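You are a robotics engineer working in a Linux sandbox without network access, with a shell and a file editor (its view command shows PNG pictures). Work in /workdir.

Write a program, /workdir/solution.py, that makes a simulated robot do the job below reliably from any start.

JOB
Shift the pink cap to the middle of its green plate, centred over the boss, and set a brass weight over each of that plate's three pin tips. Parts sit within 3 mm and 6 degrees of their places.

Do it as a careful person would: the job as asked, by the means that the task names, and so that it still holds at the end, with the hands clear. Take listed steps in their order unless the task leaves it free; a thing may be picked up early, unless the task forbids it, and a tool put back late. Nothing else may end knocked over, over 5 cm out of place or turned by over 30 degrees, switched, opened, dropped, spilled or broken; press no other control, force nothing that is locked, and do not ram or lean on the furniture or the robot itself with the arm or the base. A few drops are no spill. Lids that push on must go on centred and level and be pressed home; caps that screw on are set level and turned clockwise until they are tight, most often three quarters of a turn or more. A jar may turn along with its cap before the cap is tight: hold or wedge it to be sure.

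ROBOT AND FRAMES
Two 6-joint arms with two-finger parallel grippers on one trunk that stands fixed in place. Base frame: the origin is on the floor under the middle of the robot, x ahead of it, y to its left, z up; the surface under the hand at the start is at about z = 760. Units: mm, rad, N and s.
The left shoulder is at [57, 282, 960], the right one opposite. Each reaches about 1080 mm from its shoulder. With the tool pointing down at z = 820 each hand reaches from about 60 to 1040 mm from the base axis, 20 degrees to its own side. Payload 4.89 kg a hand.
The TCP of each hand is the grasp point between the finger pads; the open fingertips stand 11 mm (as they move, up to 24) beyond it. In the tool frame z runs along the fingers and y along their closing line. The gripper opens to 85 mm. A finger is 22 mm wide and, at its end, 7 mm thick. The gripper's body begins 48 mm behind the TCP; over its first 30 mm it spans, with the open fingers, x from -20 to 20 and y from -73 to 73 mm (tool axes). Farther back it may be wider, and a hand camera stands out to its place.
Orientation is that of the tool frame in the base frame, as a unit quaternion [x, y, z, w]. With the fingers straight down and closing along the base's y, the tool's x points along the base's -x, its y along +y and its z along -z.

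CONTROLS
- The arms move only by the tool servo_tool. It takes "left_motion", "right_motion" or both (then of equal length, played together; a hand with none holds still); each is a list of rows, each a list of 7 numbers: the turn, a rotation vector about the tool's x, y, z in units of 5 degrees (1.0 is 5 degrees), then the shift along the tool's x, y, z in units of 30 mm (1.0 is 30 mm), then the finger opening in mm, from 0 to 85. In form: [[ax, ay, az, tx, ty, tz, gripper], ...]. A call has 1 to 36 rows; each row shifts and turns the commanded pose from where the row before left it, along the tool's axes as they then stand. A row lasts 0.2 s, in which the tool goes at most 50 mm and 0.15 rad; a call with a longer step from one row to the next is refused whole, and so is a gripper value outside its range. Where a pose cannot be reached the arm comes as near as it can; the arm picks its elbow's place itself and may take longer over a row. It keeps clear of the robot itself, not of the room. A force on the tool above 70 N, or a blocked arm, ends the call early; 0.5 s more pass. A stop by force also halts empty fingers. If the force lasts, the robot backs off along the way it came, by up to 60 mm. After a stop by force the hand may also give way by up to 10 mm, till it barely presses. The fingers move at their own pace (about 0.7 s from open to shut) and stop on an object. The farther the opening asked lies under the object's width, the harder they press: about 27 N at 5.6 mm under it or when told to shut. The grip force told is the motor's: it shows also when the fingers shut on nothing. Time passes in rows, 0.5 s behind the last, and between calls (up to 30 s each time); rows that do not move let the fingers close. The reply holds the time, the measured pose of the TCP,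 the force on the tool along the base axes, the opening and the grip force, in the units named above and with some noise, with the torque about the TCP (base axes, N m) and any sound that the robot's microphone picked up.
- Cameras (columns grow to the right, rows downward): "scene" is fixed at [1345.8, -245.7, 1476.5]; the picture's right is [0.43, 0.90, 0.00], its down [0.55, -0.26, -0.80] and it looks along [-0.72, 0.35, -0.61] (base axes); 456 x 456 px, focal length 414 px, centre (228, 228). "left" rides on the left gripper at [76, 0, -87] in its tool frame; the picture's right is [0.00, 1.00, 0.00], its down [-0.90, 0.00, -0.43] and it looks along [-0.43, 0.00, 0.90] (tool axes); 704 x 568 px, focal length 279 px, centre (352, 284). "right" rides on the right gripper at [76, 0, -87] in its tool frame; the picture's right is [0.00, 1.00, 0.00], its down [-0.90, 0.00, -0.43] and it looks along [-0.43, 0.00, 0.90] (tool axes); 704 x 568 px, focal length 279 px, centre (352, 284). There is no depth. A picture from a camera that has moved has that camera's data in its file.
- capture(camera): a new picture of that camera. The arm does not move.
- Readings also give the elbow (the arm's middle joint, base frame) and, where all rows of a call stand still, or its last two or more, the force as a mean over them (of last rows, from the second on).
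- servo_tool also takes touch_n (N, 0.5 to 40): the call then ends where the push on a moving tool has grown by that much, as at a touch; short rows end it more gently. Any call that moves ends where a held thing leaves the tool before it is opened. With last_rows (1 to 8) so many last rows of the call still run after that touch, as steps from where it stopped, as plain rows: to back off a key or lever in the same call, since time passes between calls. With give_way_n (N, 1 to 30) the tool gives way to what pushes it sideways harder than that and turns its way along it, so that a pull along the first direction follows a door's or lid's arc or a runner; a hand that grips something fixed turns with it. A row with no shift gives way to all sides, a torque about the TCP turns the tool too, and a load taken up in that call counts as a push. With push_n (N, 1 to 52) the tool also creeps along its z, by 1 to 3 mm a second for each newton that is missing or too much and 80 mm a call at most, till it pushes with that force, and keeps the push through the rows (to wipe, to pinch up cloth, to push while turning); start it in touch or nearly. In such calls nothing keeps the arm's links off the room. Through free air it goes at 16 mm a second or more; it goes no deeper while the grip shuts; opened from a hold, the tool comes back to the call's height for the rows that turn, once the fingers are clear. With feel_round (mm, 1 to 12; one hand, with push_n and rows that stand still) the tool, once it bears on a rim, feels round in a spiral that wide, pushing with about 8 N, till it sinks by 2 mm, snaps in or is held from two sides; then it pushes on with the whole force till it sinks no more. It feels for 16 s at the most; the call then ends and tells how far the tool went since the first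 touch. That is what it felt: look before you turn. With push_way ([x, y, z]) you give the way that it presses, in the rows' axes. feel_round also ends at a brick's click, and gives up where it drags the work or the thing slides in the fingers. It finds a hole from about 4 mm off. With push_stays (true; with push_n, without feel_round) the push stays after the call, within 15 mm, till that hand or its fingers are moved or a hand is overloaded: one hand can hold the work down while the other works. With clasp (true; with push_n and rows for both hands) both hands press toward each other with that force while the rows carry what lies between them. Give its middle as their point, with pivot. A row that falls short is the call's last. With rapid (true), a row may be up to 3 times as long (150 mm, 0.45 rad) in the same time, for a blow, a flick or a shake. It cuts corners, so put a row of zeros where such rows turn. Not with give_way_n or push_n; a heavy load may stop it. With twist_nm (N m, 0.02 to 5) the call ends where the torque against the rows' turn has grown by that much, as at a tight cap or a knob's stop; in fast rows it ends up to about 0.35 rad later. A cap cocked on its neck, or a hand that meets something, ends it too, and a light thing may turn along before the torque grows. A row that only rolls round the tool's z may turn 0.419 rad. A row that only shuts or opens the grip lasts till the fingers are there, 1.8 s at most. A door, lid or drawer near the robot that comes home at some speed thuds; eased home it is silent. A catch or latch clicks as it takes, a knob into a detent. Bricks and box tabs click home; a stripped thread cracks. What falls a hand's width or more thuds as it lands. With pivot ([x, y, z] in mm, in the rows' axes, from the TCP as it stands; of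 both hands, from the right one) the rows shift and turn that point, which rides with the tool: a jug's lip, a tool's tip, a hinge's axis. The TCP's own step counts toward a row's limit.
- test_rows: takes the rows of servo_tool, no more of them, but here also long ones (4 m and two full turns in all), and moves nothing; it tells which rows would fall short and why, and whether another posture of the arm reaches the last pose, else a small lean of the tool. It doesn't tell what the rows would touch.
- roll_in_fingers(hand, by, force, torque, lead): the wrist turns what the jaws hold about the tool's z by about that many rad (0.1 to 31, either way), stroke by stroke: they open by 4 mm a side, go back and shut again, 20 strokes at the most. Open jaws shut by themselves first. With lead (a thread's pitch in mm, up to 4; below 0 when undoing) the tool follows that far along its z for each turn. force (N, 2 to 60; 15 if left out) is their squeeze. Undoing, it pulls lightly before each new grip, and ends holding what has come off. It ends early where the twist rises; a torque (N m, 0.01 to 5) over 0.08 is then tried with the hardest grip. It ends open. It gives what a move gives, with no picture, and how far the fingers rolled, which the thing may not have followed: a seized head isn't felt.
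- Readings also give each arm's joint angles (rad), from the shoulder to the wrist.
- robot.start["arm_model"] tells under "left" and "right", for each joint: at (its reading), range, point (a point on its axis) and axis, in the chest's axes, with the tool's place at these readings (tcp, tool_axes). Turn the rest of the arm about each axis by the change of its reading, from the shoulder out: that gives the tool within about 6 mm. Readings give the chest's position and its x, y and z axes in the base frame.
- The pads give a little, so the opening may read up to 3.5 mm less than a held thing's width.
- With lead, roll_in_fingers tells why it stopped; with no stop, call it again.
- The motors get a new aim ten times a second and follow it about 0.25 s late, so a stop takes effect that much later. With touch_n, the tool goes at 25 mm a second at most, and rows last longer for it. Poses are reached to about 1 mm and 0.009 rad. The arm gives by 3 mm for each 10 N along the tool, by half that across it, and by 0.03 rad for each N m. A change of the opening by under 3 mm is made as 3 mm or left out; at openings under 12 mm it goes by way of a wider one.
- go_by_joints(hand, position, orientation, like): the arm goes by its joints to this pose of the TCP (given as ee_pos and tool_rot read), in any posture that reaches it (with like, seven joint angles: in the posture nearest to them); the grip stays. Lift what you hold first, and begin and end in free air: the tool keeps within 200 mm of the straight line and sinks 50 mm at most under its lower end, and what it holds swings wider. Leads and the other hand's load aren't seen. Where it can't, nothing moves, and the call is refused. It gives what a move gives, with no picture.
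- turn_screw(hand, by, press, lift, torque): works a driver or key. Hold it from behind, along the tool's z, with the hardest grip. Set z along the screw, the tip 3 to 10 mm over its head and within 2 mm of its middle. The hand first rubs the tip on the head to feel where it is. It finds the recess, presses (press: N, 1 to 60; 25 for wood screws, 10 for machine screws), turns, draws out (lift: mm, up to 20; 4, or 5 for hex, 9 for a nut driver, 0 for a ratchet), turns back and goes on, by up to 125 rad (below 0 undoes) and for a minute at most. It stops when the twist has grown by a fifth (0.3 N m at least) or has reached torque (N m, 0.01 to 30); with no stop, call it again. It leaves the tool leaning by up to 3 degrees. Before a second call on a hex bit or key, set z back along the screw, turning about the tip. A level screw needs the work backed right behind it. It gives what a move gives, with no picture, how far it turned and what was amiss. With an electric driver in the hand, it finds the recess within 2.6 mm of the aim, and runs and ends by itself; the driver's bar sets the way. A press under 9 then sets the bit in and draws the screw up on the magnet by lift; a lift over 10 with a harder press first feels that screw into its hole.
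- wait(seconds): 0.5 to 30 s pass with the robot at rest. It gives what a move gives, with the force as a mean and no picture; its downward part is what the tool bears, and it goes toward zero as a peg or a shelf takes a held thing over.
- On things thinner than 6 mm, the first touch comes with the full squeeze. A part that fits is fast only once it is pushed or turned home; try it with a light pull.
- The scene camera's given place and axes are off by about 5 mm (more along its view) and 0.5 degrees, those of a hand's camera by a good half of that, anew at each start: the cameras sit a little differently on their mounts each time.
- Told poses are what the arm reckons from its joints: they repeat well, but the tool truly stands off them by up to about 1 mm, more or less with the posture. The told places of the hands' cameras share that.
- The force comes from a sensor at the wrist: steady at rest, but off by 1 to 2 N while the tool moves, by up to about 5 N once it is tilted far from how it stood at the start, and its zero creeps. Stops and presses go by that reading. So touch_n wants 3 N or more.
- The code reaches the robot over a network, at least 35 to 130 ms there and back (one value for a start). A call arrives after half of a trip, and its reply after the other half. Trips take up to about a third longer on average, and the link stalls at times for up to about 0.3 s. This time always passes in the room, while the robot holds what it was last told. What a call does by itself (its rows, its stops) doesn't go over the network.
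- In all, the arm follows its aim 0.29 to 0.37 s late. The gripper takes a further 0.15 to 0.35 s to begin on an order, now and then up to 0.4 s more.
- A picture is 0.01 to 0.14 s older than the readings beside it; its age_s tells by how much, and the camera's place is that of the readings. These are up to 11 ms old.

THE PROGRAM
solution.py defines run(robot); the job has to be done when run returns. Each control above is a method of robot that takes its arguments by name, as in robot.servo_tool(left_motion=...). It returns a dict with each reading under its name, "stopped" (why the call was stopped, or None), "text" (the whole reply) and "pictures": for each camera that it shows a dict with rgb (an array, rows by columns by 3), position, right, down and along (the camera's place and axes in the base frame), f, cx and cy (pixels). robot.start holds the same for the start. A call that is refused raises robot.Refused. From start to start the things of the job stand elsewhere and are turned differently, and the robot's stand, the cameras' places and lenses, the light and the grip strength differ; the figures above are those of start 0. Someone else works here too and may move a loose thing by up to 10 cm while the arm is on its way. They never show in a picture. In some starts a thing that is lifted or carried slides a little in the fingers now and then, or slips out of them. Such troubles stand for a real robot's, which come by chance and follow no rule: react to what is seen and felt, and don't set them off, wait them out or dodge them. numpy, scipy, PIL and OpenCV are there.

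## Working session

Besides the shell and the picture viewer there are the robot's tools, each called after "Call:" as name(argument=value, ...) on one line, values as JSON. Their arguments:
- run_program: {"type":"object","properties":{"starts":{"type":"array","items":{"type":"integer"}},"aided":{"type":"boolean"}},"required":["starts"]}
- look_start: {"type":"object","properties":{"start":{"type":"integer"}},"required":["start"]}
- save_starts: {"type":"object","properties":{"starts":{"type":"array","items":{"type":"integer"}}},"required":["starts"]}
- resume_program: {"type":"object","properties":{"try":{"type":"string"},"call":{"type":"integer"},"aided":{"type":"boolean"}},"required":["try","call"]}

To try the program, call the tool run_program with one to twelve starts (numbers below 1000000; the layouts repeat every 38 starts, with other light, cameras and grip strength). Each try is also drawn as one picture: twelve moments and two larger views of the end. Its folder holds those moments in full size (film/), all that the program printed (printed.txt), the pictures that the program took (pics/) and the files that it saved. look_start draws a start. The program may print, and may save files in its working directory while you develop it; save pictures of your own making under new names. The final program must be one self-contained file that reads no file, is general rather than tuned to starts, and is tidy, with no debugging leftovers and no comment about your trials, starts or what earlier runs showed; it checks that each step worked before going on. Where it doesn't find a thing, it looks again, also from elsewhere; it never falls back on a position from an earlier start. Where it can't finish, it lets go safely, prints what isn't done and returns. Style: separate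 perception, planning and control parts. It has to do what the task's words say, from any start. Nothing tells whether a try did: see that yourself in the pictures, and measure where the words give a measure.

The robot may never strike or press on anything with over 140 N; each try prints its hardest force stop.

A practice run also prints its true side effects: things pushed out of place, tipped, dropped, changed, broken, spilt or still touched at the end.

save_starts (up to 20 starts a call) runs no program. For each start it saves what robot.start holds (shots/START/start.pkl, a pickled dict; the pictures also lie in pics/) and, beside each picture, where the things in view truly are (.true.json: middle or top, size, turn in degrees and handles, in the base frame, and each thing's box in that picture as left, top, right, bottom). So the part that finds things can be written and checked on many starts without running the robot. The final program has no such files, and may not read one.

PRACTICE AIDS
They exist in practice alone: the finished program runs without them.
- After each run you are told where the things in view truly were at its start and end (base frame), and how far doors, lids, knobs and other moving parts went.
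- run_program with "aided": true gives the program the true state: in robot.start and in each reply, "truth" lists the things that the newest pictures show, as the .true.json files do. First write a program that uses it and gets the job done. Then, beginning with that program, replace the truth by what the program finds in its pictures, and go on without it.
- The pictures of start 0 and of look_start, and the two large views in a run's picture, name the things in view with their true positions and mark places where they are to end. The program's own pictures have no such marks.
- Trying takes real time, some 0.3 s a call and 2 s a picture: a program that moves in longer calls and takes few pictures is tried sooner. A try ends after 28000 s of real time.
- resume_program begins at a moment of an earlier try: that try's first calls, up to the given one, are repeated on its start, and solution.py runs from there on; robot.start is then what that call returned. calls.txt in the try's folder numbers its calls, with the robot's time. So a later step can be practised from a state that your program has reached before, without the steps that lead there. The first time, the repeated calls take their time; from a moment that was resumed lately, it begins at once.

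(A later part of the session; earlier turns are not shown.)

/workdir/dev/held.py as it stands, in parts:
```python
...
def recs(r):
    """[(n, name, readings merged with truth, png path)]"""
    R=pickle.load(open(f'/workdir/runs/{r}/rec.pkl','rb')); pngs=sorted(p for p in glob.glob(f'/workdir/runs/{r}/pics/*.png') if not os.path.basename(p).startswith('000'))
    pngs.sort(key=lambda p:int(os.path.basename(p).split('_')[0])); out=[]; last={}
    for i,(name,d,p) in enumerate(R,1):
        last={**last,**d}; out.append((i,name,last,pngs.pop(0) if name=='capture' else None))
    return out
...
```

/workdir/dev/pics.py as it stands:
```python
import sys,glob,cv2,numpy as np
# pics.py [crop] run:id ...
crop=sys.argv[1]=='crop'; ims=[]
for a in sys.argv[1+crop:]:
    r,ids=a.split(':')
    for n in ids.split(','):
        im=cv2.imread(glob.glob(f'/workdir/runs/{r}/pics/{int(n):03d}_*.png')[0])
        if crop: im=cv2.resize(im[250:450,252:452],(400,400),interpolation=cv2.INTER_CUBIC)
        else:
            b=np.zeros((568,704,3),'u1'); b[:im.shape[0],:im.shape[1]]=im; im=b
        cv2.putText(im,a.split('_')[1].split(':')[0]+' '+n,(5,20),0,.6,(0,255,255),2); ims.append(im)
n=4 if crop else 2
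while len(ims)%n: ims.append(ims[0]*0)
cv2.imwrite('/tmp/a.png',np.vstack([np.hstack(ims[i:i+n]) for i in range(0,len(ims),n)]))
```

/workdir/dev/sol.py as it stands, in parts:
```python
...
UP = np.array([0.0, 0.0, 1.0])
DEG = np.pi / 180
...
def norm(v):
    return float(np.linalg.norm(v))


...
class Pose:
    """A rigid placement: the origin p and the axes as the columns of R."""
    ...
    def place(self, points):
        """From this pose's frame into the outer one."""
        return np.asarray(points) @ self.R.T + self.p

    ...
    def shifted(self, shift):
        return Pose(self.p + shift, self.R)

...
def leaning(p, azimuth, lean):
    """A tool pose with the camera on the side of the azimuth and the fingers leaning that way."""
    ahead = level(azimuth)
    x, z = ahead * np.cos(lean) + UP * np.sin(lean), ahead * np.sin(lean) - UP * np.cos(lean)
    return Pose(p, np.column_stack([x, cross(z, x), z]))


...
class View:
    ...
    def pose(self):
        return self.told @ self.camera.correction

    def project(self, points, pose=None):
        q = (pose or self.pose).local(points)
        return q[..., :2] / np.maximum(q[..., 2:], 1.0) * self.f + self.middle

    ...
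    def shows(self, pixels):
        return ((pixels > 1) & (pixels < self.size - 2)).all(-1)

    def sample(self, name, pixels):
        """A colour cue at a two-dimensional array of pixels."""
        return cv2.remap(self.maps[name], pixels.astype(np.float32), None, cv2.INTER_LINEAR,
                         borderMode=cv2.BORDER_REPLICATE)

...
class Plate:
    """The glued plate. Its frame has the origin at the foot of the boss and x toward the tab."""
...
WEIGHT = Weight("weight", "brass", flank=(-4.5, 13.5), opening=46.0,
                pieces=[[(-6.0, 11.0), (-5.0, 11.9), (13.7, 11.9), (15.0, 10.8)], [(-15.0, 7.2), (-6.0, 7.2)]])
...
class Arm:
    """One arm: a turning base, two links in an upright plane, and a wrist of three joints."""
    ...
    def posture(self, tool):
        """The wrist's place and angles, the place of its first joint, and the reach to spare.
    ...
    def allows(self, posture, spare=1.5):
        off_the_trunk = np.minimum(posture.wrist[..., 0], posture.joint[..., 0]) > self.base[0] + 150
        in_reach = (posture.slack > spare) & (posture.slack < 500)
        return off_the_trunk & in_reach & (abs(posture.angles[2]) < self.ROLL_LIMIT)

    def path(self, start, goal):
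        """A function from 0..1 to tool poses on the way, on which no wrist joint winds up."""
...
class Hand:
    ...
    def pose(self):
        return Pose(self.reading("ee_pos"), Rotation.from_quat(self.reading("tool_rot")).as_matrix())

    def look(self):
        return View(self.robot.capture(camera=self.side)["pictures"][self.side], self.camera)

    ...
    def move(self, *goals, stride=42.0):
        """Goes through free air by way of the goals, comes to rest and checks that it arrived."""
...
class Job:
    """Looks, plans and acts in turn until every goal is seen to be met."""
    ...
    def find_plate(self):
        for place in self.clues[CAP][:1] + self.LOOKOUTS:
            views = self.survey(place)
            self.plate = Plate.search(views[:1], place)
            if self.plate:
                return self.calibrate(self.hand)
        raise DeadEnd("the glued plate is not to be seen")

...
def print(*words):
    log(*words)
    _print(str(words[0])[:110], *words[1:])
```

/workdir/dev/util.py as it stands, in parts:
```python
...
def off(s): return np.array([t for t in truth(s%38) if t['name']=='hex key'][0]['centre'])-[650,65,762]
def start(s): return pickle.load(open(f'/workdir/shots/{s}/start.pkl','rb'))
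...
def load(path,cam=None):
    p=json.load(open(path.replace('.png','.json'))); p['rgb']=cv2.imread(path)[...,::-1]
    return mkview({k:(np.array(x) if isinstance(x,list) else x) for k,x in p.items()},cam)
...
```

View /workdir/runs/012_start24/pics/000_scene.png

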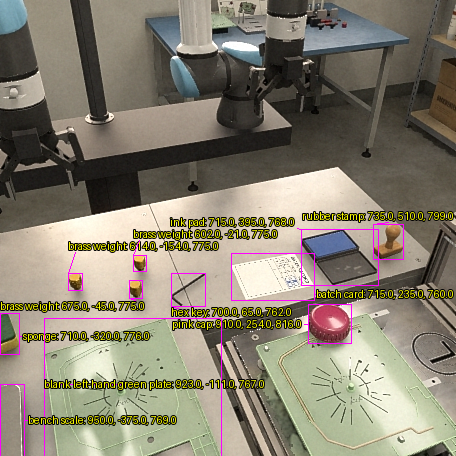

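View /workdir/runs/012_start24/pics/000_left.png

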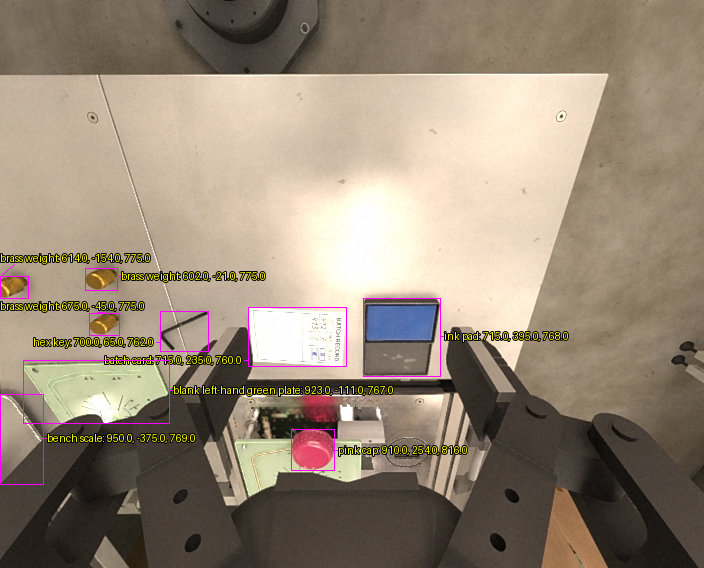

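```bash
cd /workdir/dev; cat > t17.py <<'E'
from util import *
for s in (24,4,8,2):
    st=start(s); arms=[Arm(st,h) for h in ('left','right')]; pl=Plate(Pose(np.array([981.5,224.5,802])+off(s)))
    for arm in arms:
        tg=pl.pose.place(Plate.PINS[0])+UP*15
        print(s,arm.side,arm.base,round(arm.span,1),round(arm.hand,1),round(arm.link,1),round(arm.offset,1),tg)
        out=[]
        for lean in (45,50,55,60,65,70,75,80):
            best=(-1e9,0)
            for az in range(-60,61,2):
                T=leaning(tg+UP*6,az*DEG,lean*DEG); T=T.shifted(-T.axis*20)
                best=max(best,(round(float(arm.posture(T).slack),1),az))
            out.append((lean,best))
        print('   ',out)
E
python t17.py; python - <<'E'
import pickle
st=pickle.load(open('/workdir/shots/24/start.pkl','rb'))
for k,v in st['arm_model']['left'].items(): print(k,v)
E
grep -h -i drawer /workdir/runs/011_start2/printed.txt | head; ls /workdir/runs/011_start2
```

```text
24 left [ 59.9 420.1 959.9] 816.9 242.1 100.0 -134.0 [1128.4  131.1  817. ]
    [(45, (-23.9, -16)), (50, (-15.6, -16)), (55, (-10.0, -16)), (60, (-7.3, -16)), (65, (-7.5, -16)), (70, (-10.6, -16)), (75, (-16.6, -16)), (80, (-25.2, -16))]
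24 right [  59.9 -419.9  959.9] 817.0 242.1 100.0 134.0 [1128.4  131.1  817. ]
    [(45, (-120.1, 30)), (50, (-111.8, 30)), (55, (-106.1, 30)), (60, (-103.1, 30)), (65, (-103.0, 28)), (70, (-105.8, 30)), (75, (-111.2, 28)), (80, (-119.4, 28))]
4 left [ 59.9 420.1 960. ] 817.0 242.1 100.0 -134.0 [1128.4   31.1  817. ]
    [(45, (-54.4, -22)), (50, (-46.1, -22)), (55, (-40.5, -22)), (60, (-37.7, -22)), (65, (-37.8, -22)), (70, (-40.8, -22)), (75, (-46.6, -20)), (80, (-55.1, -20))]
4 right [  59.9 -419.9  960. ] 817.0 242.1 100.0 134.0 [1128.4   31.1  817. ]
    [(45, (-77.4, 26)), (50, (-69.0, 26)), (55, (-63.4, 26)), (60, (-60.6, 26)), (65, (-60.6, 24)), (70, (-63.5, 24)), (75, (-69.2, 24)), (80, (-77.6, 24))]
8 left [ 60.  419.7 960.2] 817.0 242.0 100.0 -134.0 [1078.4  -18.9  817. ]
    [(45, (-25.8, -26)), (50, (-17.5, -24)), (55, (-11.9, -26)), (60, (-9.2, -26)), (65, (-9.5, -24)), (70, (-12.6, -24)), (75, (-18.5, -24)), (80, (-27.2, -24))]
8 right [  60.  -420.3  960.2] 817.0 242.1 100.0 134.0 [1078.4  -18.9  817. ]
    [(45, (-11.5, 24)), (50, (-3.2, 24)), (55, (2.4, 24)), (60, (5.1, 24)), (65, (4.8, 24)), (70, (1.6, 24)), (75, (-4.4, 22)), (80, (-13.2, 22))]
2 left [ 59.9 420.  959.9] 817.0 242.1 100.1 -134.0 [1078.4   81.1  817. ]
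    [(45, (10.1, -20)), (50, (18.4, -20)), (55, (23.9, -20)), (60, (26.5, -20)), (65, (26.2, -20)), (70, (22.9, -20)), (75, (16.8, -20)), (80, (7.8, -18))]
2 right [  59.9 -420.   959.9] 817.0 242.0 99.9 134.0 [1078.4   81.1  817. ]
    [(45, (-52.5, 28)), (50, (-44.1, 28)), (55, (-38.5, 28)), (60, (-35.8, 28)), (65, (-35.9, 28)), (70, (-38.9, 28)), (75, (-44.7, 28)), (80, (-53.2, 28))]
at [-0.07662, -0.06336, 0.0, 1.89735, 1.83225, 1.57045, -0.07592]
range [[-2.96706, 2.96706], [-1.65806, 1.95477], [0.0, 0.0], [0.03491, 2.86234], [-1.15192, 4.76475], [-2.96706, 2.96706], [-3.05433, 3.05433]]
point [[60.0, 420.0, 0.0], [70.6, 282.4, 0.0], [70.6, 282.4, 0.0], [33.7, 411.0, 424.1], [411.1, 440.0, 322.2], [420.8, 313.3, 322.2], [520.3, 321.0, 222.0]]
axis [[0.0, 0.0, -1.0], [-0.0766, 0.9971, 0.0], [0.0, 0.0, 0.0], [-0.0766, 0.9971, 0.0], [0.0766, -0.9971, 0.0], [0.9971, 0.0766, -0.0018], [0.0018, 0.0004, 1.0]]
slides [False, False, False, False, False, False, False]
tcp [520.1, 320.9, 79.9]
tool_axes [[-1.0, -0.0008, 0.0018], [-0.0008, 1.0, -0.0004], [-0.0018, -0.0004, -1.0]]
calls.txt
film
film.png
log.txt
pics
printed.txt
rec.pkl
solution.py
```

```bash
cd /workdir/dev; cat ds.py t16.py t15.py; cat ../runs/011_start23/log.txt | cut -c1-220 | head -70; cat ../runs/011_start23/printed.txt | head -30
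```

```text
from held import *
class Shot:
    def __init__(s,png,cam,d,name): s.png,s.cam,s.d,s.name,s.tool=png,cam,d,name,tool(d)
    def view(s):
        v=load(s.png,s.cam); v.__dict__.update({k:x for k,x in s.__dict__.items()}); return v
def dataset(r):
    s=int(r.split('start')[1]); R=recs(r); cam=Camera(); caps=[(d,png) for i,n,d,png in R if n=='capture']
    k=[i for i,(d,png) in enumerate(caps) if 'scene' in png][0]
    V=[Shot(png,cam,d,r[4:]+':'+os.path.basename(png)[:3]) for d,png in caps if 'left' in os.path.basename(png)]
    pl=Plate(Pose(np.array([981.5,224.5,802])+off(s))); pl.pose=pl.fit([v.view() for v in V[k:k+4]],8,3*DEG,calibrate=cam)[0]
    for v in V: v.plate=pl
    return V
def held_views(V,name):
    out=[]
    for v in V:
        if v.d['left_finger_force']<5: continue
        ts=[t for t in v.d['truth'] if t['name']==name and norm(v.tool.p-t['centre'])<30]
        if ts: v.true=np.array(ts[0]['centre']); v.tilt=ts[0]['tilt']; out.append(v.view())
    return out
RUNS=['009_start%d'%s for s in (0,1,2,5,6,7)]
from held import *
import collections
st=collections.defaultdict(list)
for r in sorted(glob.glob('/workdir/runs/009*')+glob.glob('/workdir/runs/011*')):
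    r=os.path.basename(r)
    for i,n,d,png in recs(r):
        if n!='capture' or 'scene' in png or d['left_finger_force']>5 or i%2: continue
        v=load(png); mask=cv2.morphologyEx((v.maps['brass']>0).astype(np.uint8),cv2.MORPH_OPEN,np.ones((3,3)))
        k,lab,stats,mid=cv2.connectedComponentsWithStats(mask); L=np.log(v.maps['rgb']+8)
        for j in range(1,k):
            if not WEIGHT._has_size(v,mid[j],stats[j,4]): continue
            ray=v.ray(mid[j]); near=[(norm(cross(ray,t['centre']-v.pose.p)),t['name']) for t in d['truth']]
            dist,name=min(near) if near else (999,'')
            if dist>(15 if name=='brass weight' else 60): name='other'
            elif name=='brass weight' and dist>15: continue
            m=lab==j; l=L[m]; st[name].append((np.median(v.maps['brass'][m]),np.median(l[:,0]-l[:,1]),np.median(l[:,1]-l[:,2]),np.percentile(v.maps['brass'][m],80)))
for k,a in st.items():
    a=np.array(a); print(k,len(a)); 
    for c,n in enumerate(('cue','r-g','g-b','cue80')): print('    ',n,np.percentile(a[:,c],[0,2,10,50,90,98,100]))
from ds import *
from t10 import frame
ALL=[v for r in RUNS for v in dataset(r)]
W=held_views(ALL,'brass weight')
M={}
for v in W:
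    k=v.name[5]
    if k not in M: st=start(int(k)); M[k]=tool(st).inverse()@mkview(st['pictures']['left']).told
    v.read=v.tool; v.tool=v.told@M[k].inverse()
print([v.read.step_to(v.tool)[:3] for v in W[:12]])
CRE=[(15.0,10.8,(90,45)),(13.5,12.0,(45,0)),(-6.3,12.0,(0,))]
def follow(view,guess,spread,g0=.15,sm=2.0,lam=.004,mode=0):
    c=level(np.arange(60)*np.pi/30); eye=guess.local(view.pose.p); P=[];T=[]
    for z,r,slopes in CRE:
        p=c*r+UP*z; vis=np.max([((c*np.cos(a*DEG)+UP*np.sin(a*DEG))*(eye-p)).sum(1) for a in slopes],0)>5
        P.append(p[vis]);T.append(np.cross(UP,c)[vis])
    P=guess.place(np.concatenate(P)); T=np.concatenate(T)@guess.R.T
    at=view.project(P); way=view.project(P+.1*T)-at; N=way[:,::-1]*[1,-1]/np.linalg.norm(way,axis=1)[:,None]
    across=np.arange(-80,81)*0.25
    prof=view.sample('rgb',at[:,None]+across[:,None]*N[:,None])
    g=np.linalg.norm(gaussian_filter1d(prof,sm,axis=1,order=1),axis=2)*4
    g=g/(gaussian_filter1d(prof.max(2),6.0,axis=1)+25)
    if mode==0: g=g/(g+g0)
    if mode==1: g=g/(g+g0); g=g-gaussian_filter1d(g,8,axis=1)
    if mode==2: g=g/(gaussian_filter1d(g,8,axis=1)+g0)*.3
    spread=np.array(spread); best=np.zeros(3)
    for share in (3,.6,.15):
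        grid=best+np.stack(np.meshgrid(*[np.linspace(-1,1,13)]*3),-1).reshape(-1,3)*spread*share
        d=((view.project(P+grid[:,None])-at)*N).sum(-1)
        s=g[np.arange(len(P)),np.clip(np.rint(d*4).astype(int)+80,0,160)].mean(1)-lam*((grid/spread)**2).sum(1)
        best=grid[s.argmax()]
    return guess.shifted(best),s.max()
def run(show=False,**kw):
    E=[];S=[]
    for v in W:
        f=frame(v)
        if v.tool.p[2]<800:
            p,s=follow(v,f.shifted([.8,-.8,0]),(1.5,1.5,.3),**kw); ref=v.tool.inverse()@p; tref=v.tool.local(v.true)
            if show: print(v.name,round(np.degrees(np.arcsin(v.tool.R[2,0]))),f.local(p.p),round(s,2))
        else:
            g=v.tool@ref; p,s=follow(v,g,(.8,.8,2.5),**kw); d=f.R.T@(p.p-g.p); td=f.R.T@(v.true-v.tool.place(tref))
            if show: print('     ',v.name,d,round(s,2),'true',td)
            if v.name[5] in '1567' or v.tool.p[2]<830: E.append(d)
            else: S.append(d-td)
    return np.sqrt((np.array(E)**2).mean(0)),abs(np.array(E)).max(0),np.sqrt((np.array(S)**2).mean(0))

for kw in [dict(),dict(g0=.07),dict(lam=.008),dict(g0=.1,lam=.006),dict(mode=1,g0=.07)]: print(kw,*run(**kw))
run(True,g0=.1,lam=.006)
calibrated left 4 [880.49 275.46 801.49] 791 [ 2.41 -1.6  -4.52]
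inspect cap [908.59 285.92 808.  ] [903.01 288.34 816.  ] [903.85 288.42 814.79] [ 0. -0.  1.] 1.01
move left 3.98 [880.49 275.46 814.49] [-0.  0.  1.] pick [903.85 288.42 824.02] [-0.  0. -1.] [ 0.85 -0.53 -0.  ] put [ 0. -0. -1.] [ 0.85 -0.53  0.  ]
pick cap [ 0.47  0.07 -0.36] held [ 2.43 -0.01  9.85] planned [-0.36  0.3   9.23] 73.2 24.9
slid [-0.29 -0.28  0.03] 3.75
put cap True [ 0.21 -0.02  2.76] slack 71.19
audit the cap over the boss [ 0.51  0.97 -0.13] 0.93
inspect weight [538.14  18.61 772.  ] [536.3   22.99 780.  ] [534.99  22.48 775.04] [-0.  0.  1.] 1.12
move left 1.46 [977.48 182.16 816.49] [-0.  0.  1.] pick [533.61  27.99 795.14] [ 0.08 -0.33 -0.94] [ 0.23 -0.91  0.34] put [ 0.28 -0.2  -0.94] [ 0.76 -0.55  0.34]
pick weight [ 0.3   0.68 -0.04] held [-0.73 -0.05 21.04] planned [-0.99  0.45 21.03] 24.0 23.8
slid [-0.13  0.07  0.06] 0.0
put weight True [-0.48  0.24  1.04] slack 50.89
audit the cap over the boss [ 0.54  0.97 -0.06] 0.91
audit a weight over the far corner pin [ 0.07 -0.03  0.29] 0.95
inspect weight [494.99 -43.49 772.  ] [495.52 -45.15 784.  ] [496.26 -45.37 775.43] [-0.  0.  1.] 1.12
move left 1.4 [977.36 299.46 816.49] [-0.  0.  1.] pick [494.6  -41.95 796.21] [ 0.15 -0.31 -0.94] [ 0.41 -0.84  0.34] put [ 0.3  -0.16 -0.94] [ 0.83 -0.44  0.34]
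pick weight [ 0.07  0.45 -0.01] held [-1.87 -0.01 20.62] planned [-3.19  0.26 20.96] 23.6 24.6
slid [-0.29  0.18 -0.88] 0.0
put weight True [-0.57 -0.01  0.79] slack 74.03
audit the cap over the boss [ 0.55  0.93 -0.08] 0.91
audit a weight over the far corner pin [0.01 0.1  0.35] 0.96
audit a weight over the pin of the far side [-0.1  -0.04  0.42] 0.94
calibrated right 2 [881.54 273.5  800.51] 511 [-0.46  2.11 -4.87]
inspect weight [591.37 541.35 768.  ] [584.2  560.48 820.  ] [585.7  559.17 816.97] [ 0. -0.  1.] 0.62
inspect weight [591.37 541.35 768.  ] [591.46 536.07 844.  ] [593.72 538.35 844.56] [-0.07  0.71 -0.7 ] 0.47
inspect weight [591.37 541.35 768.  ] [584.2  560.48 820.  ] [585.05 558.74 817.2 ] [ 0. -0.  1.] 0.6
inspect weight [532.74 -93.6  776.  ] [532.09 -94.02 780.  ] [532.61 -93.61 775.28] [-0.  0.  1.] 1.14
move left 0.77 [765.78 182.24 816.49] [-0.  0.  1.] pick [532.61 -93.61 792.39] [ 0. -0. -1.] [ 0.37 -0.93  0.  ] put [ 0. -0. -1.] [ 0.77 -0.64  0.  ]
pick weight [0.11 0.86 0.05] held [ 1.48 -0.09 19.09] planned [ 0.76  0.43 17.11] 24.0 23.7
slid [-0.23  0.13 -0.19] 0.0
put weight True [-0.18  0.66  2.28] slack 172.14
round True [-1.25  1.18  0.67]
audit the cap over the boss [0.53 1.02 0.11] 0.93
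audit a weight over the far corner pin [-0.1  -0.06  0.27] 0.63
audit a weight over the pin of the far side [ 0.22 -0.3   0.4 ] 0.85
audit a weight over the near corner pin [-0.81 -0.28  0.18] 0.79
Done: the cap and the three weights are seen in their places.
Done: the cap and the three weights are seen in their places.
```

```bash
cd /workdir/dev; cat held.py; cat > t18.py <<'E'
from held import *
import collections
st=collections.defaultdict(list)
for r in sorted(glob.glob('/workdir/runs/009*')+glob.glob('/workdir/runs/011*')):
    r=os.path.basename(r)
    for i,n,d,png in recs(r):
        if n!='capture' or 'scene' in png or d['left_finger_force']>5 or d['right_finger_force']>5: continue
        v=load(png)
        for t in d['truth']:
            if t['name'] not in ('brass weight','rubber stamp'): continue
            c=np.array(t['centre'])+(UP*20 if t['name'][0]=='r' else 0)
            if not 120<norm(c-v.pose.p)<330: continue
            px=v.project(c+np.stack([WEIGHT.points*s for s in (.3,.55)]))
            if not v.shows(px).all(): continue
            cue=v.sample('brass',px)
            if (cue>0).mean()<.5: continue
            st[t['name'],r[4:]].append((np.median(cue),np.percentile(cue,75)))
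for k,a in sorted(st.items()):
    a=np.array(a); print(k,len(a),np.percentile(a[:,0],[0,10,50,100]),np.percentile(a[:,1],[0,10,50,100]))
E
python t18.py
```

```text
from util import *
import sys
def recs(r):
    """[(n, name, readings merged with truth, png path)]"""
    R=pickle.load(open(f'/workdir/runs/{r}/rec.pkl','rb')); pngs=sorted(p for p in glob.glob(f'/workdir/runs/{r}/pics/*.png') if not os.path.basename(p).startswith('000'))
    pngs.sort(key=lambda p:int(os.path.basename(p).split('_')[0])); out=[]; last={}
    for i,(name,d,p) in enumerate(R,1):
        last={**last,**d}; out.append((i,name,last,pngs.pop(0) if name=='capture' else None))
    return out
def tool(d,side='left'): return Pose(d[side+'_ee_pos'],Rotation.from_quat(d[side+'_tool_rot']).as_matrix())
if __name__=='__main__':
  for r in sys.argv[1:]:
    print(r)
    for i,name,d,png in recs(r):
        if d['stopped'] and 'touch' not in d['stopped']: print('  ',i,d['stopped'][:90],d['left_opening'])
        if name!='capture' or d['left_finger_force']<5: continue
        T=tool(d); ts=[t for t in d['truth'] if t['name'] in('pink cap','brass weight')]
        if not ts: print('  ',i,'none'); continue
        t=min(ts,key=lambda t:norm(T.p-t['centre']))
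        print('  ',os.path.basename(png)[:3],t['name'][:5],T.local(t['centre']).round(1),'t',t['tilt'],'z',round(T.p[2]),d['left_opening'],d['left_finger_force'],'p',round(np.degrees(np.arcsin(T.R[2,0]))))
('brass weight', 'start0') 24 [0.31 0.4  0.46 0.5 ] [0.41 0.45 0.49 0.52]
('brass weight', 'start1') 35 [0.26 0.29 0.37 0.49] [0.29 0.33 0.4  0.51]
('brass weight', 'start10') 26 [0.19 0.32 0.43 0.49] [0.2  0.36 0.48 0.5 ]
('brass weight', 'start13') 32 [0.31 0.35 0.44 0.5 ] [0.36 0.41 0.47 0.52]
('brass weight', 'start14') 25 [0.14 0.31 0.43 0.49] [0.18 0.38 0.48 0.52]
('brass weight', 'start2') 87 [0.13 0.34 0.42 0.5 ] [0.14 0.42 0.46 0.52]
('brass weight', 'start23') 29 [0.24 0.38 0.47 0.53] [0.29 0.42 0.48 0.55]
('brass weight', 'start5') 43 [0.26 0.28 0.46 0.52] [0.3  0.31 0.49 0.55]
('brass weight', 'start6') 44 [0.28 0.35 0.46 0.51] [0.35 0.41 0.47 0.52]
('brass weight', 'start7') 29 [0.31 0.37 0.45 0.52] [0.37 0.43 0.49 0.58]
('brass weight', 'start8') 24 [0.33 0.36 0.44 0.49] [0.35 0.4  0.47 0.52]
('rubber stamp', 'start13') 1 [0.06 0.06 0.06 0.06] [0.09 0.09 0.09 0.09]
('rubber stamp', 'start23') 3 [0.07 0.07 0.07 0.07] [0.08 0.09 0.09 0.1 ]
```

```bash
cd /workdir; cat > dev/x2.py <<'E'


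def run(robot):
    job = Job(robot)
    job.find_plate()
    h = job.hand
    import pickle
    pickle.dump((job.plate.pose.p, job.plate.pose.R, h.camera.correction.p, h.camera.correction.R), open("cal.pkl", "wb"))
    for p, az, lean in [((760, 450, 1020), 10, 40), ((800, 570, 1020), 0, 40), ((800, 720, 1000), -30, 40), ((720, 570, 960), 0, 60),
                        ((850, 400, 980), 60, 30), ((820, 740, 900), -60, 40)]:
        tool = leaning(np.array(p, float), az * DEG, lean * DEG)
        print(h.arm.posture(tool).slack)
        if h.arm.allows(h.arm.posture(tool)):
            h.move(h.aim.shifted(UP * (1020 - h.aim.p[2])), tool.shifted(UP * (1020 - tool.p[2])), tool)
            h.look()
E
cat dev/sol.py dev/x2.py > solution.py
```

```text
(no output)
```

Call:
run_program(starts=[24], aided=true)

```text
start 24: the program ran to its end; ended at 63 s after 25 calls; force stops 0; side effects: none; picture: runs/013_start24/film.png
truly, at the start (base frame, mm): pink cap middle [910.0, 254.0, 816.0], turned 123.0 degrees; brass weight middle [675.0, -45.0, 775.0], turned 155.0 degrees; brass weight middle [614.0, -154.0, 775.0], turned 55.0 degrees; brass weight middle [602.0, -21.0, 775.0], turned -87.0 degrees; sponge middle [710.0, -320.0, 776.0]; ink pad middle [715.0, 395.0, 768.0], turned -90.0 degrees; hex key middle [700.0, 65.0, 762.0], turned -65.0 degrees; batch card middle [715.0, 235.0, 760.0], its own corners [[658.0, 165.0, 760.0], [762.0, 157.0, 760.0], [773.0, 305.0, 760.0], [668.0, 312.0, 760.0]], 100% lying open; blank left-hand green plate middle [923.0, -111.0, 767.0], turned -88.0 degrees; rubber stamp middle [735.0, 510.0, 799.0], turned -85.0 degrees; bench scale tare button middle [851.0, -446.0, 779.0], slid to -0.0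 (shut 0.0, open 2.0); sample cup middle [760.0, -510.0, 793.0], turned -90.0 degrees; bench scale middle [950.0, -375.0, 769.0], turned -90.0 degrees
truly, at the end (base frame, mm): pink cap middle [910.0, 254.0, 816.0], turned 123.0 degrees; brass weight middle [675.0, -45.0, 775.0], turned 155.0 degrees; brass weight middle [614.0, -154.0, 775.0], turned 55.0 degrees; brass weight middle [602.0, -21.0, 775.0], turned -87.0 degrees; rubber stamp middle [735.0, 510.0, 799.0], turned -85.0 degrees; ink pad middle [715.0, 395.0, 768.0], turned -90.0 degrees
truly, parts that move: bench scale tare button slides from 0 (shut) to 2 (open) mm: -0 at the start, -0 to -0 on the way, -0 at the end; short fixture drawer slides from 0 (shut) to 420 (open) mm: 0 at the start, 0 to 0 on the way, 0 at the end
328.56350494903126
275.9093244381445
180.49430226329628
417.13447760871196
153.5884145160769
91.84283898069657
```

```bash
cd /workdir; ls runs/013_start24/pics runs/013_start24; python dev/pics.py 013_start24:7,8,9,10,11,12
```

```text
runs/013_start24:
cal.pkl
calls.txt
film
film.png
log.txt
pics
printed.txt
solution.py

runs/013_start24/pics:
000_left.json
000_left.png
000_right.json
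000_right.png
000_scene.json
000_scene.png
004_left.json
004_left.png
005_scene.json
005_scene.png
007_left.json
007_left.png
010_left.json
010_left.png
012_left.json
012_left.png
015_left.json
015_left.png
019_left.json
019_left.png
021_left.json
021_left.png
024_left.json
024_left.png
028_left.json
028_left.png
032_left.json
032_left.pngTraceback (most recent call last):
  File "/workdir/dev/pics.py", line 7, in <module>
    im=cv2.imread(glob.glob(f'/workdir/runs/{r}/pics/{int(n):03d}_*.png')[0])
                  ~~~~~~~~~~~~~~~~~~~~~~~~~~~~~~~~~~~~~~~~~~~~~~~~~~~~~~~^^^
IndexError: list index out of range
```

View /tmp/a.png

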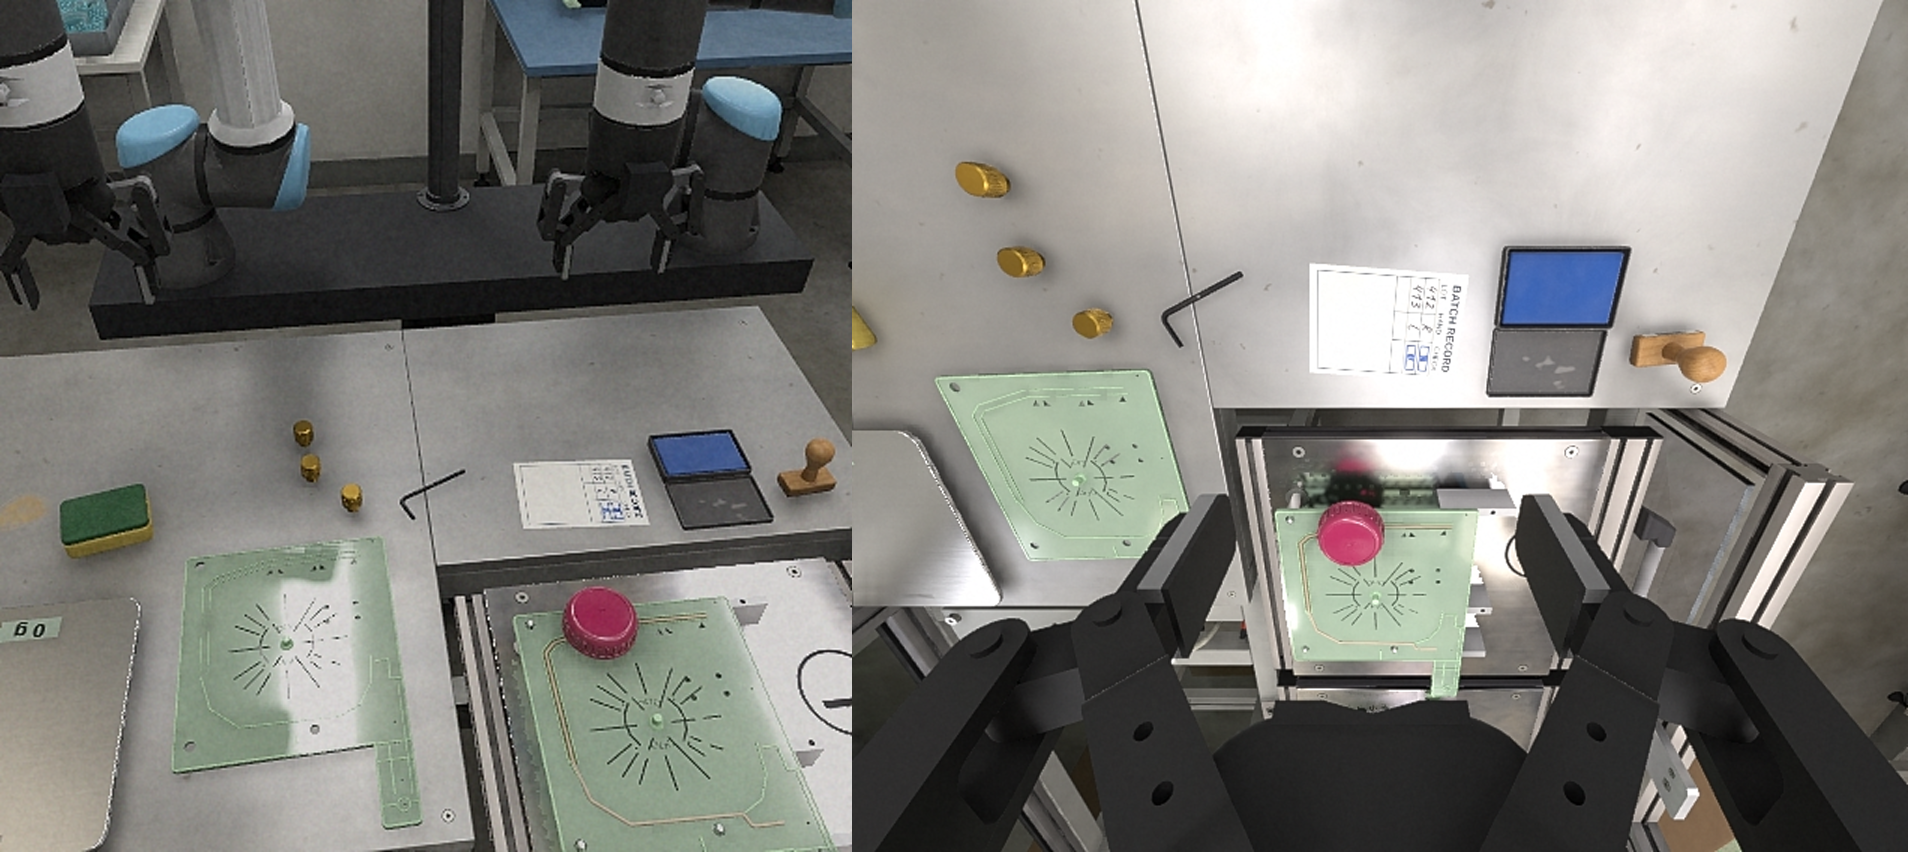

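```bash
cd /workdir; cat runs/013_start24/calls.txt | tail -14; python dev/pics.py 013_start24:15,19,21,24,28,32
```

```text
12 24.5 s capture
13 32.6 s servo_tool
14 33.5 s servo_tool
15 33.6 s capture
16 36.7 s servo_tool
17 36.8 s capture
18 40.3 s servo_tool
19 40.4 s capture
20 48.4 s servo_tool
21 52.3 s servo_tool
22 52.3 s capture
23 60.3 s servo_tool
24 63.1 s servo_tool
25 63.2 s capture
```

View /tmp/a.png

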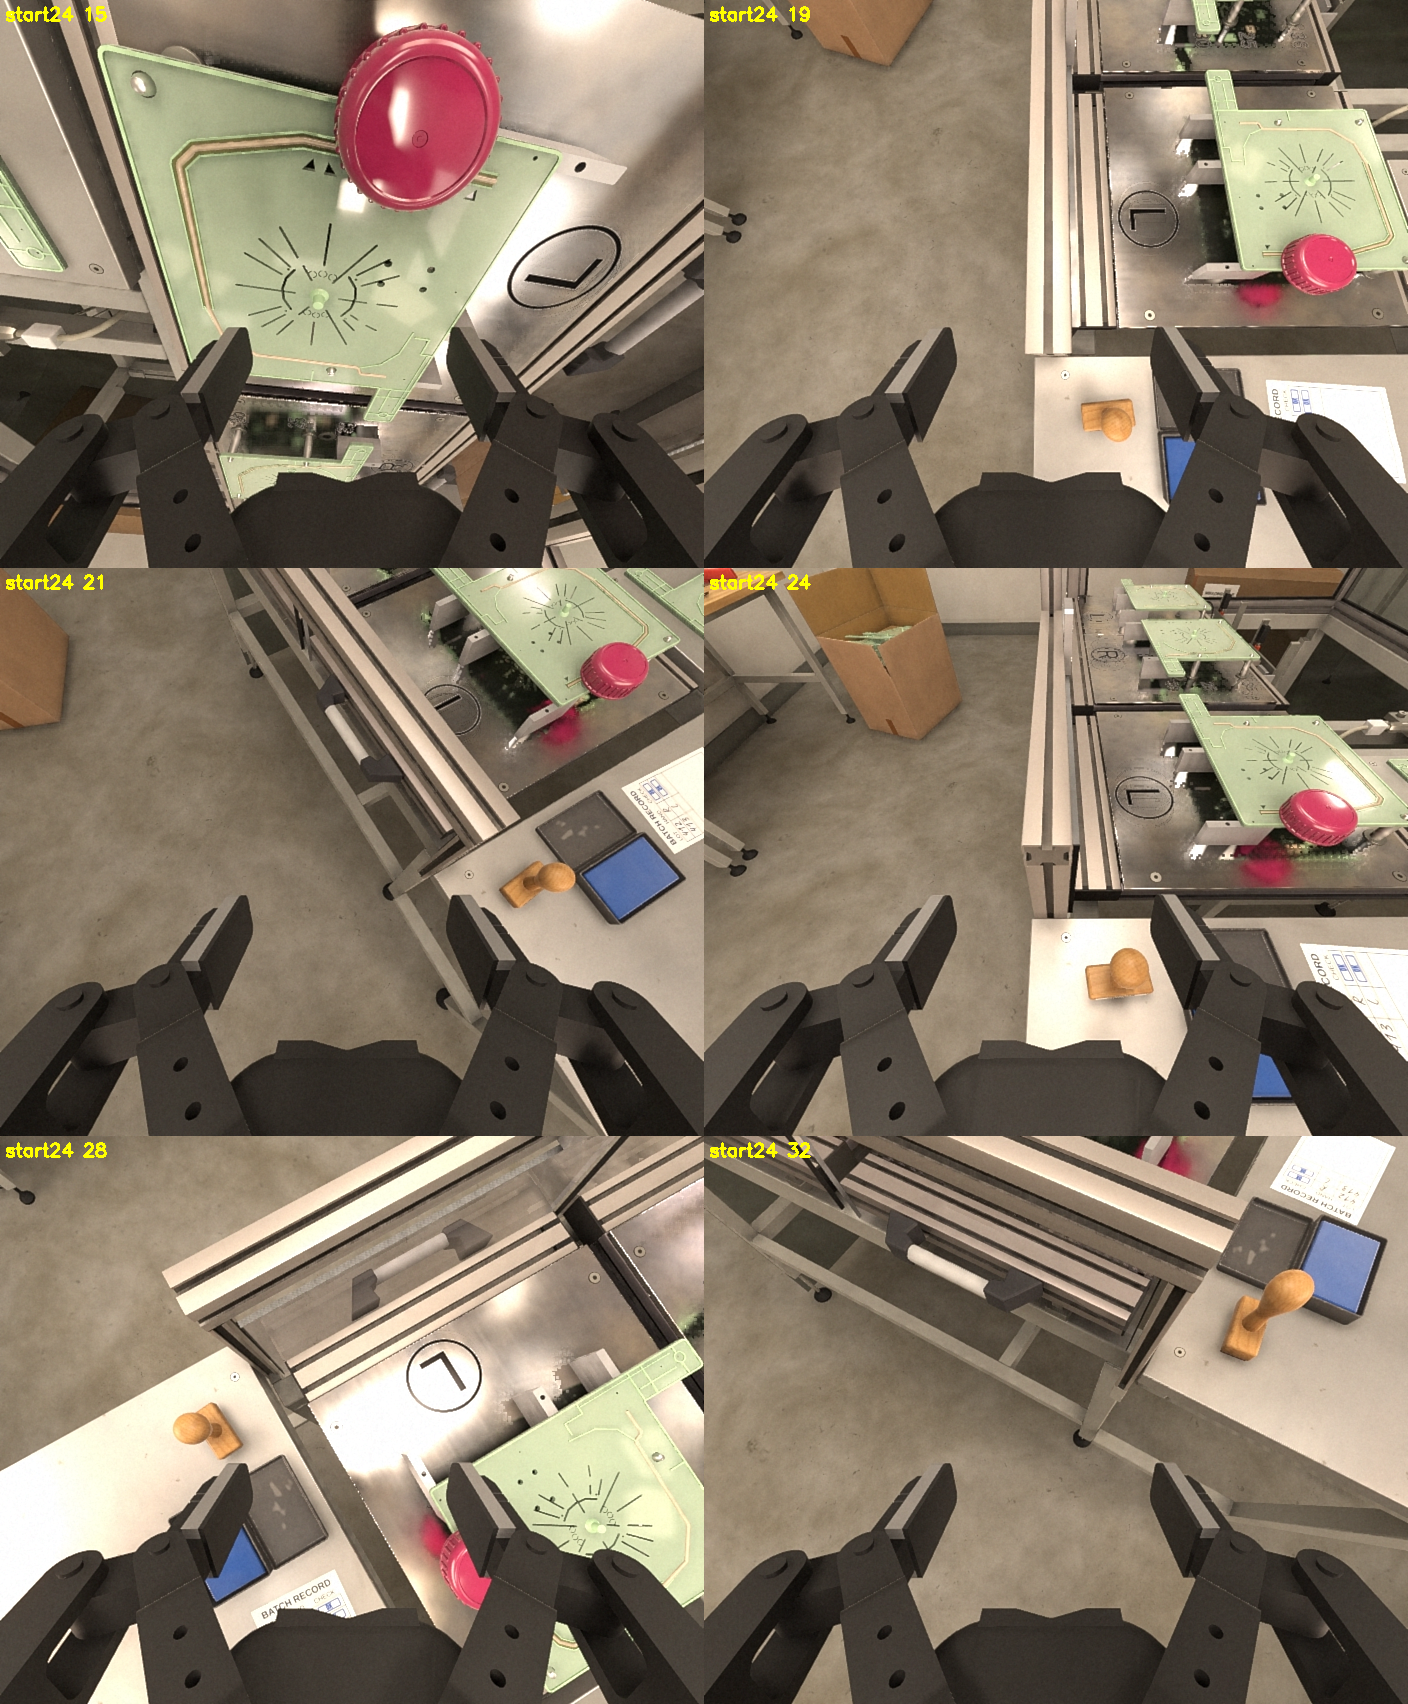

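```bash
cd /workdir; python - <<'E'
import cv2,numpy as np
P='runs/013_start24/pics/%03d_left.png'
a=cv2.resize(cv2.imread(P%24)[0:380,300:704],None,fx=2.4,fy=2.4,interpolation=cv2.INTER_CUBIC)
b=cv2.resize(cv2.imread(P%28)[0:380,150:704],None,fx=2.4,fy=2.4,interpolation=cv2.INTER_CUBIC)
cv2.imwrite('/tmp/a.png',a);cv2.imwrite('/tmp/b.png',b)
E
python dev/pics.py 013_start24:4,7,10,12; cp /tmp/a.png /tmp/c.png; python - <<'E'
import cv2,numpy as np
P='/workdir/runs/013_start24/pics/%03d_left.png'
a=cv2.resize(cv2.imread(P%24)[0:380,300:704],None,fx=2.4,fy=2.4,interpolation=cv2.INTER_CUBIC)
cv2.imwrite('/tmp/a.png',a)
E
```

```text
(no output)
```

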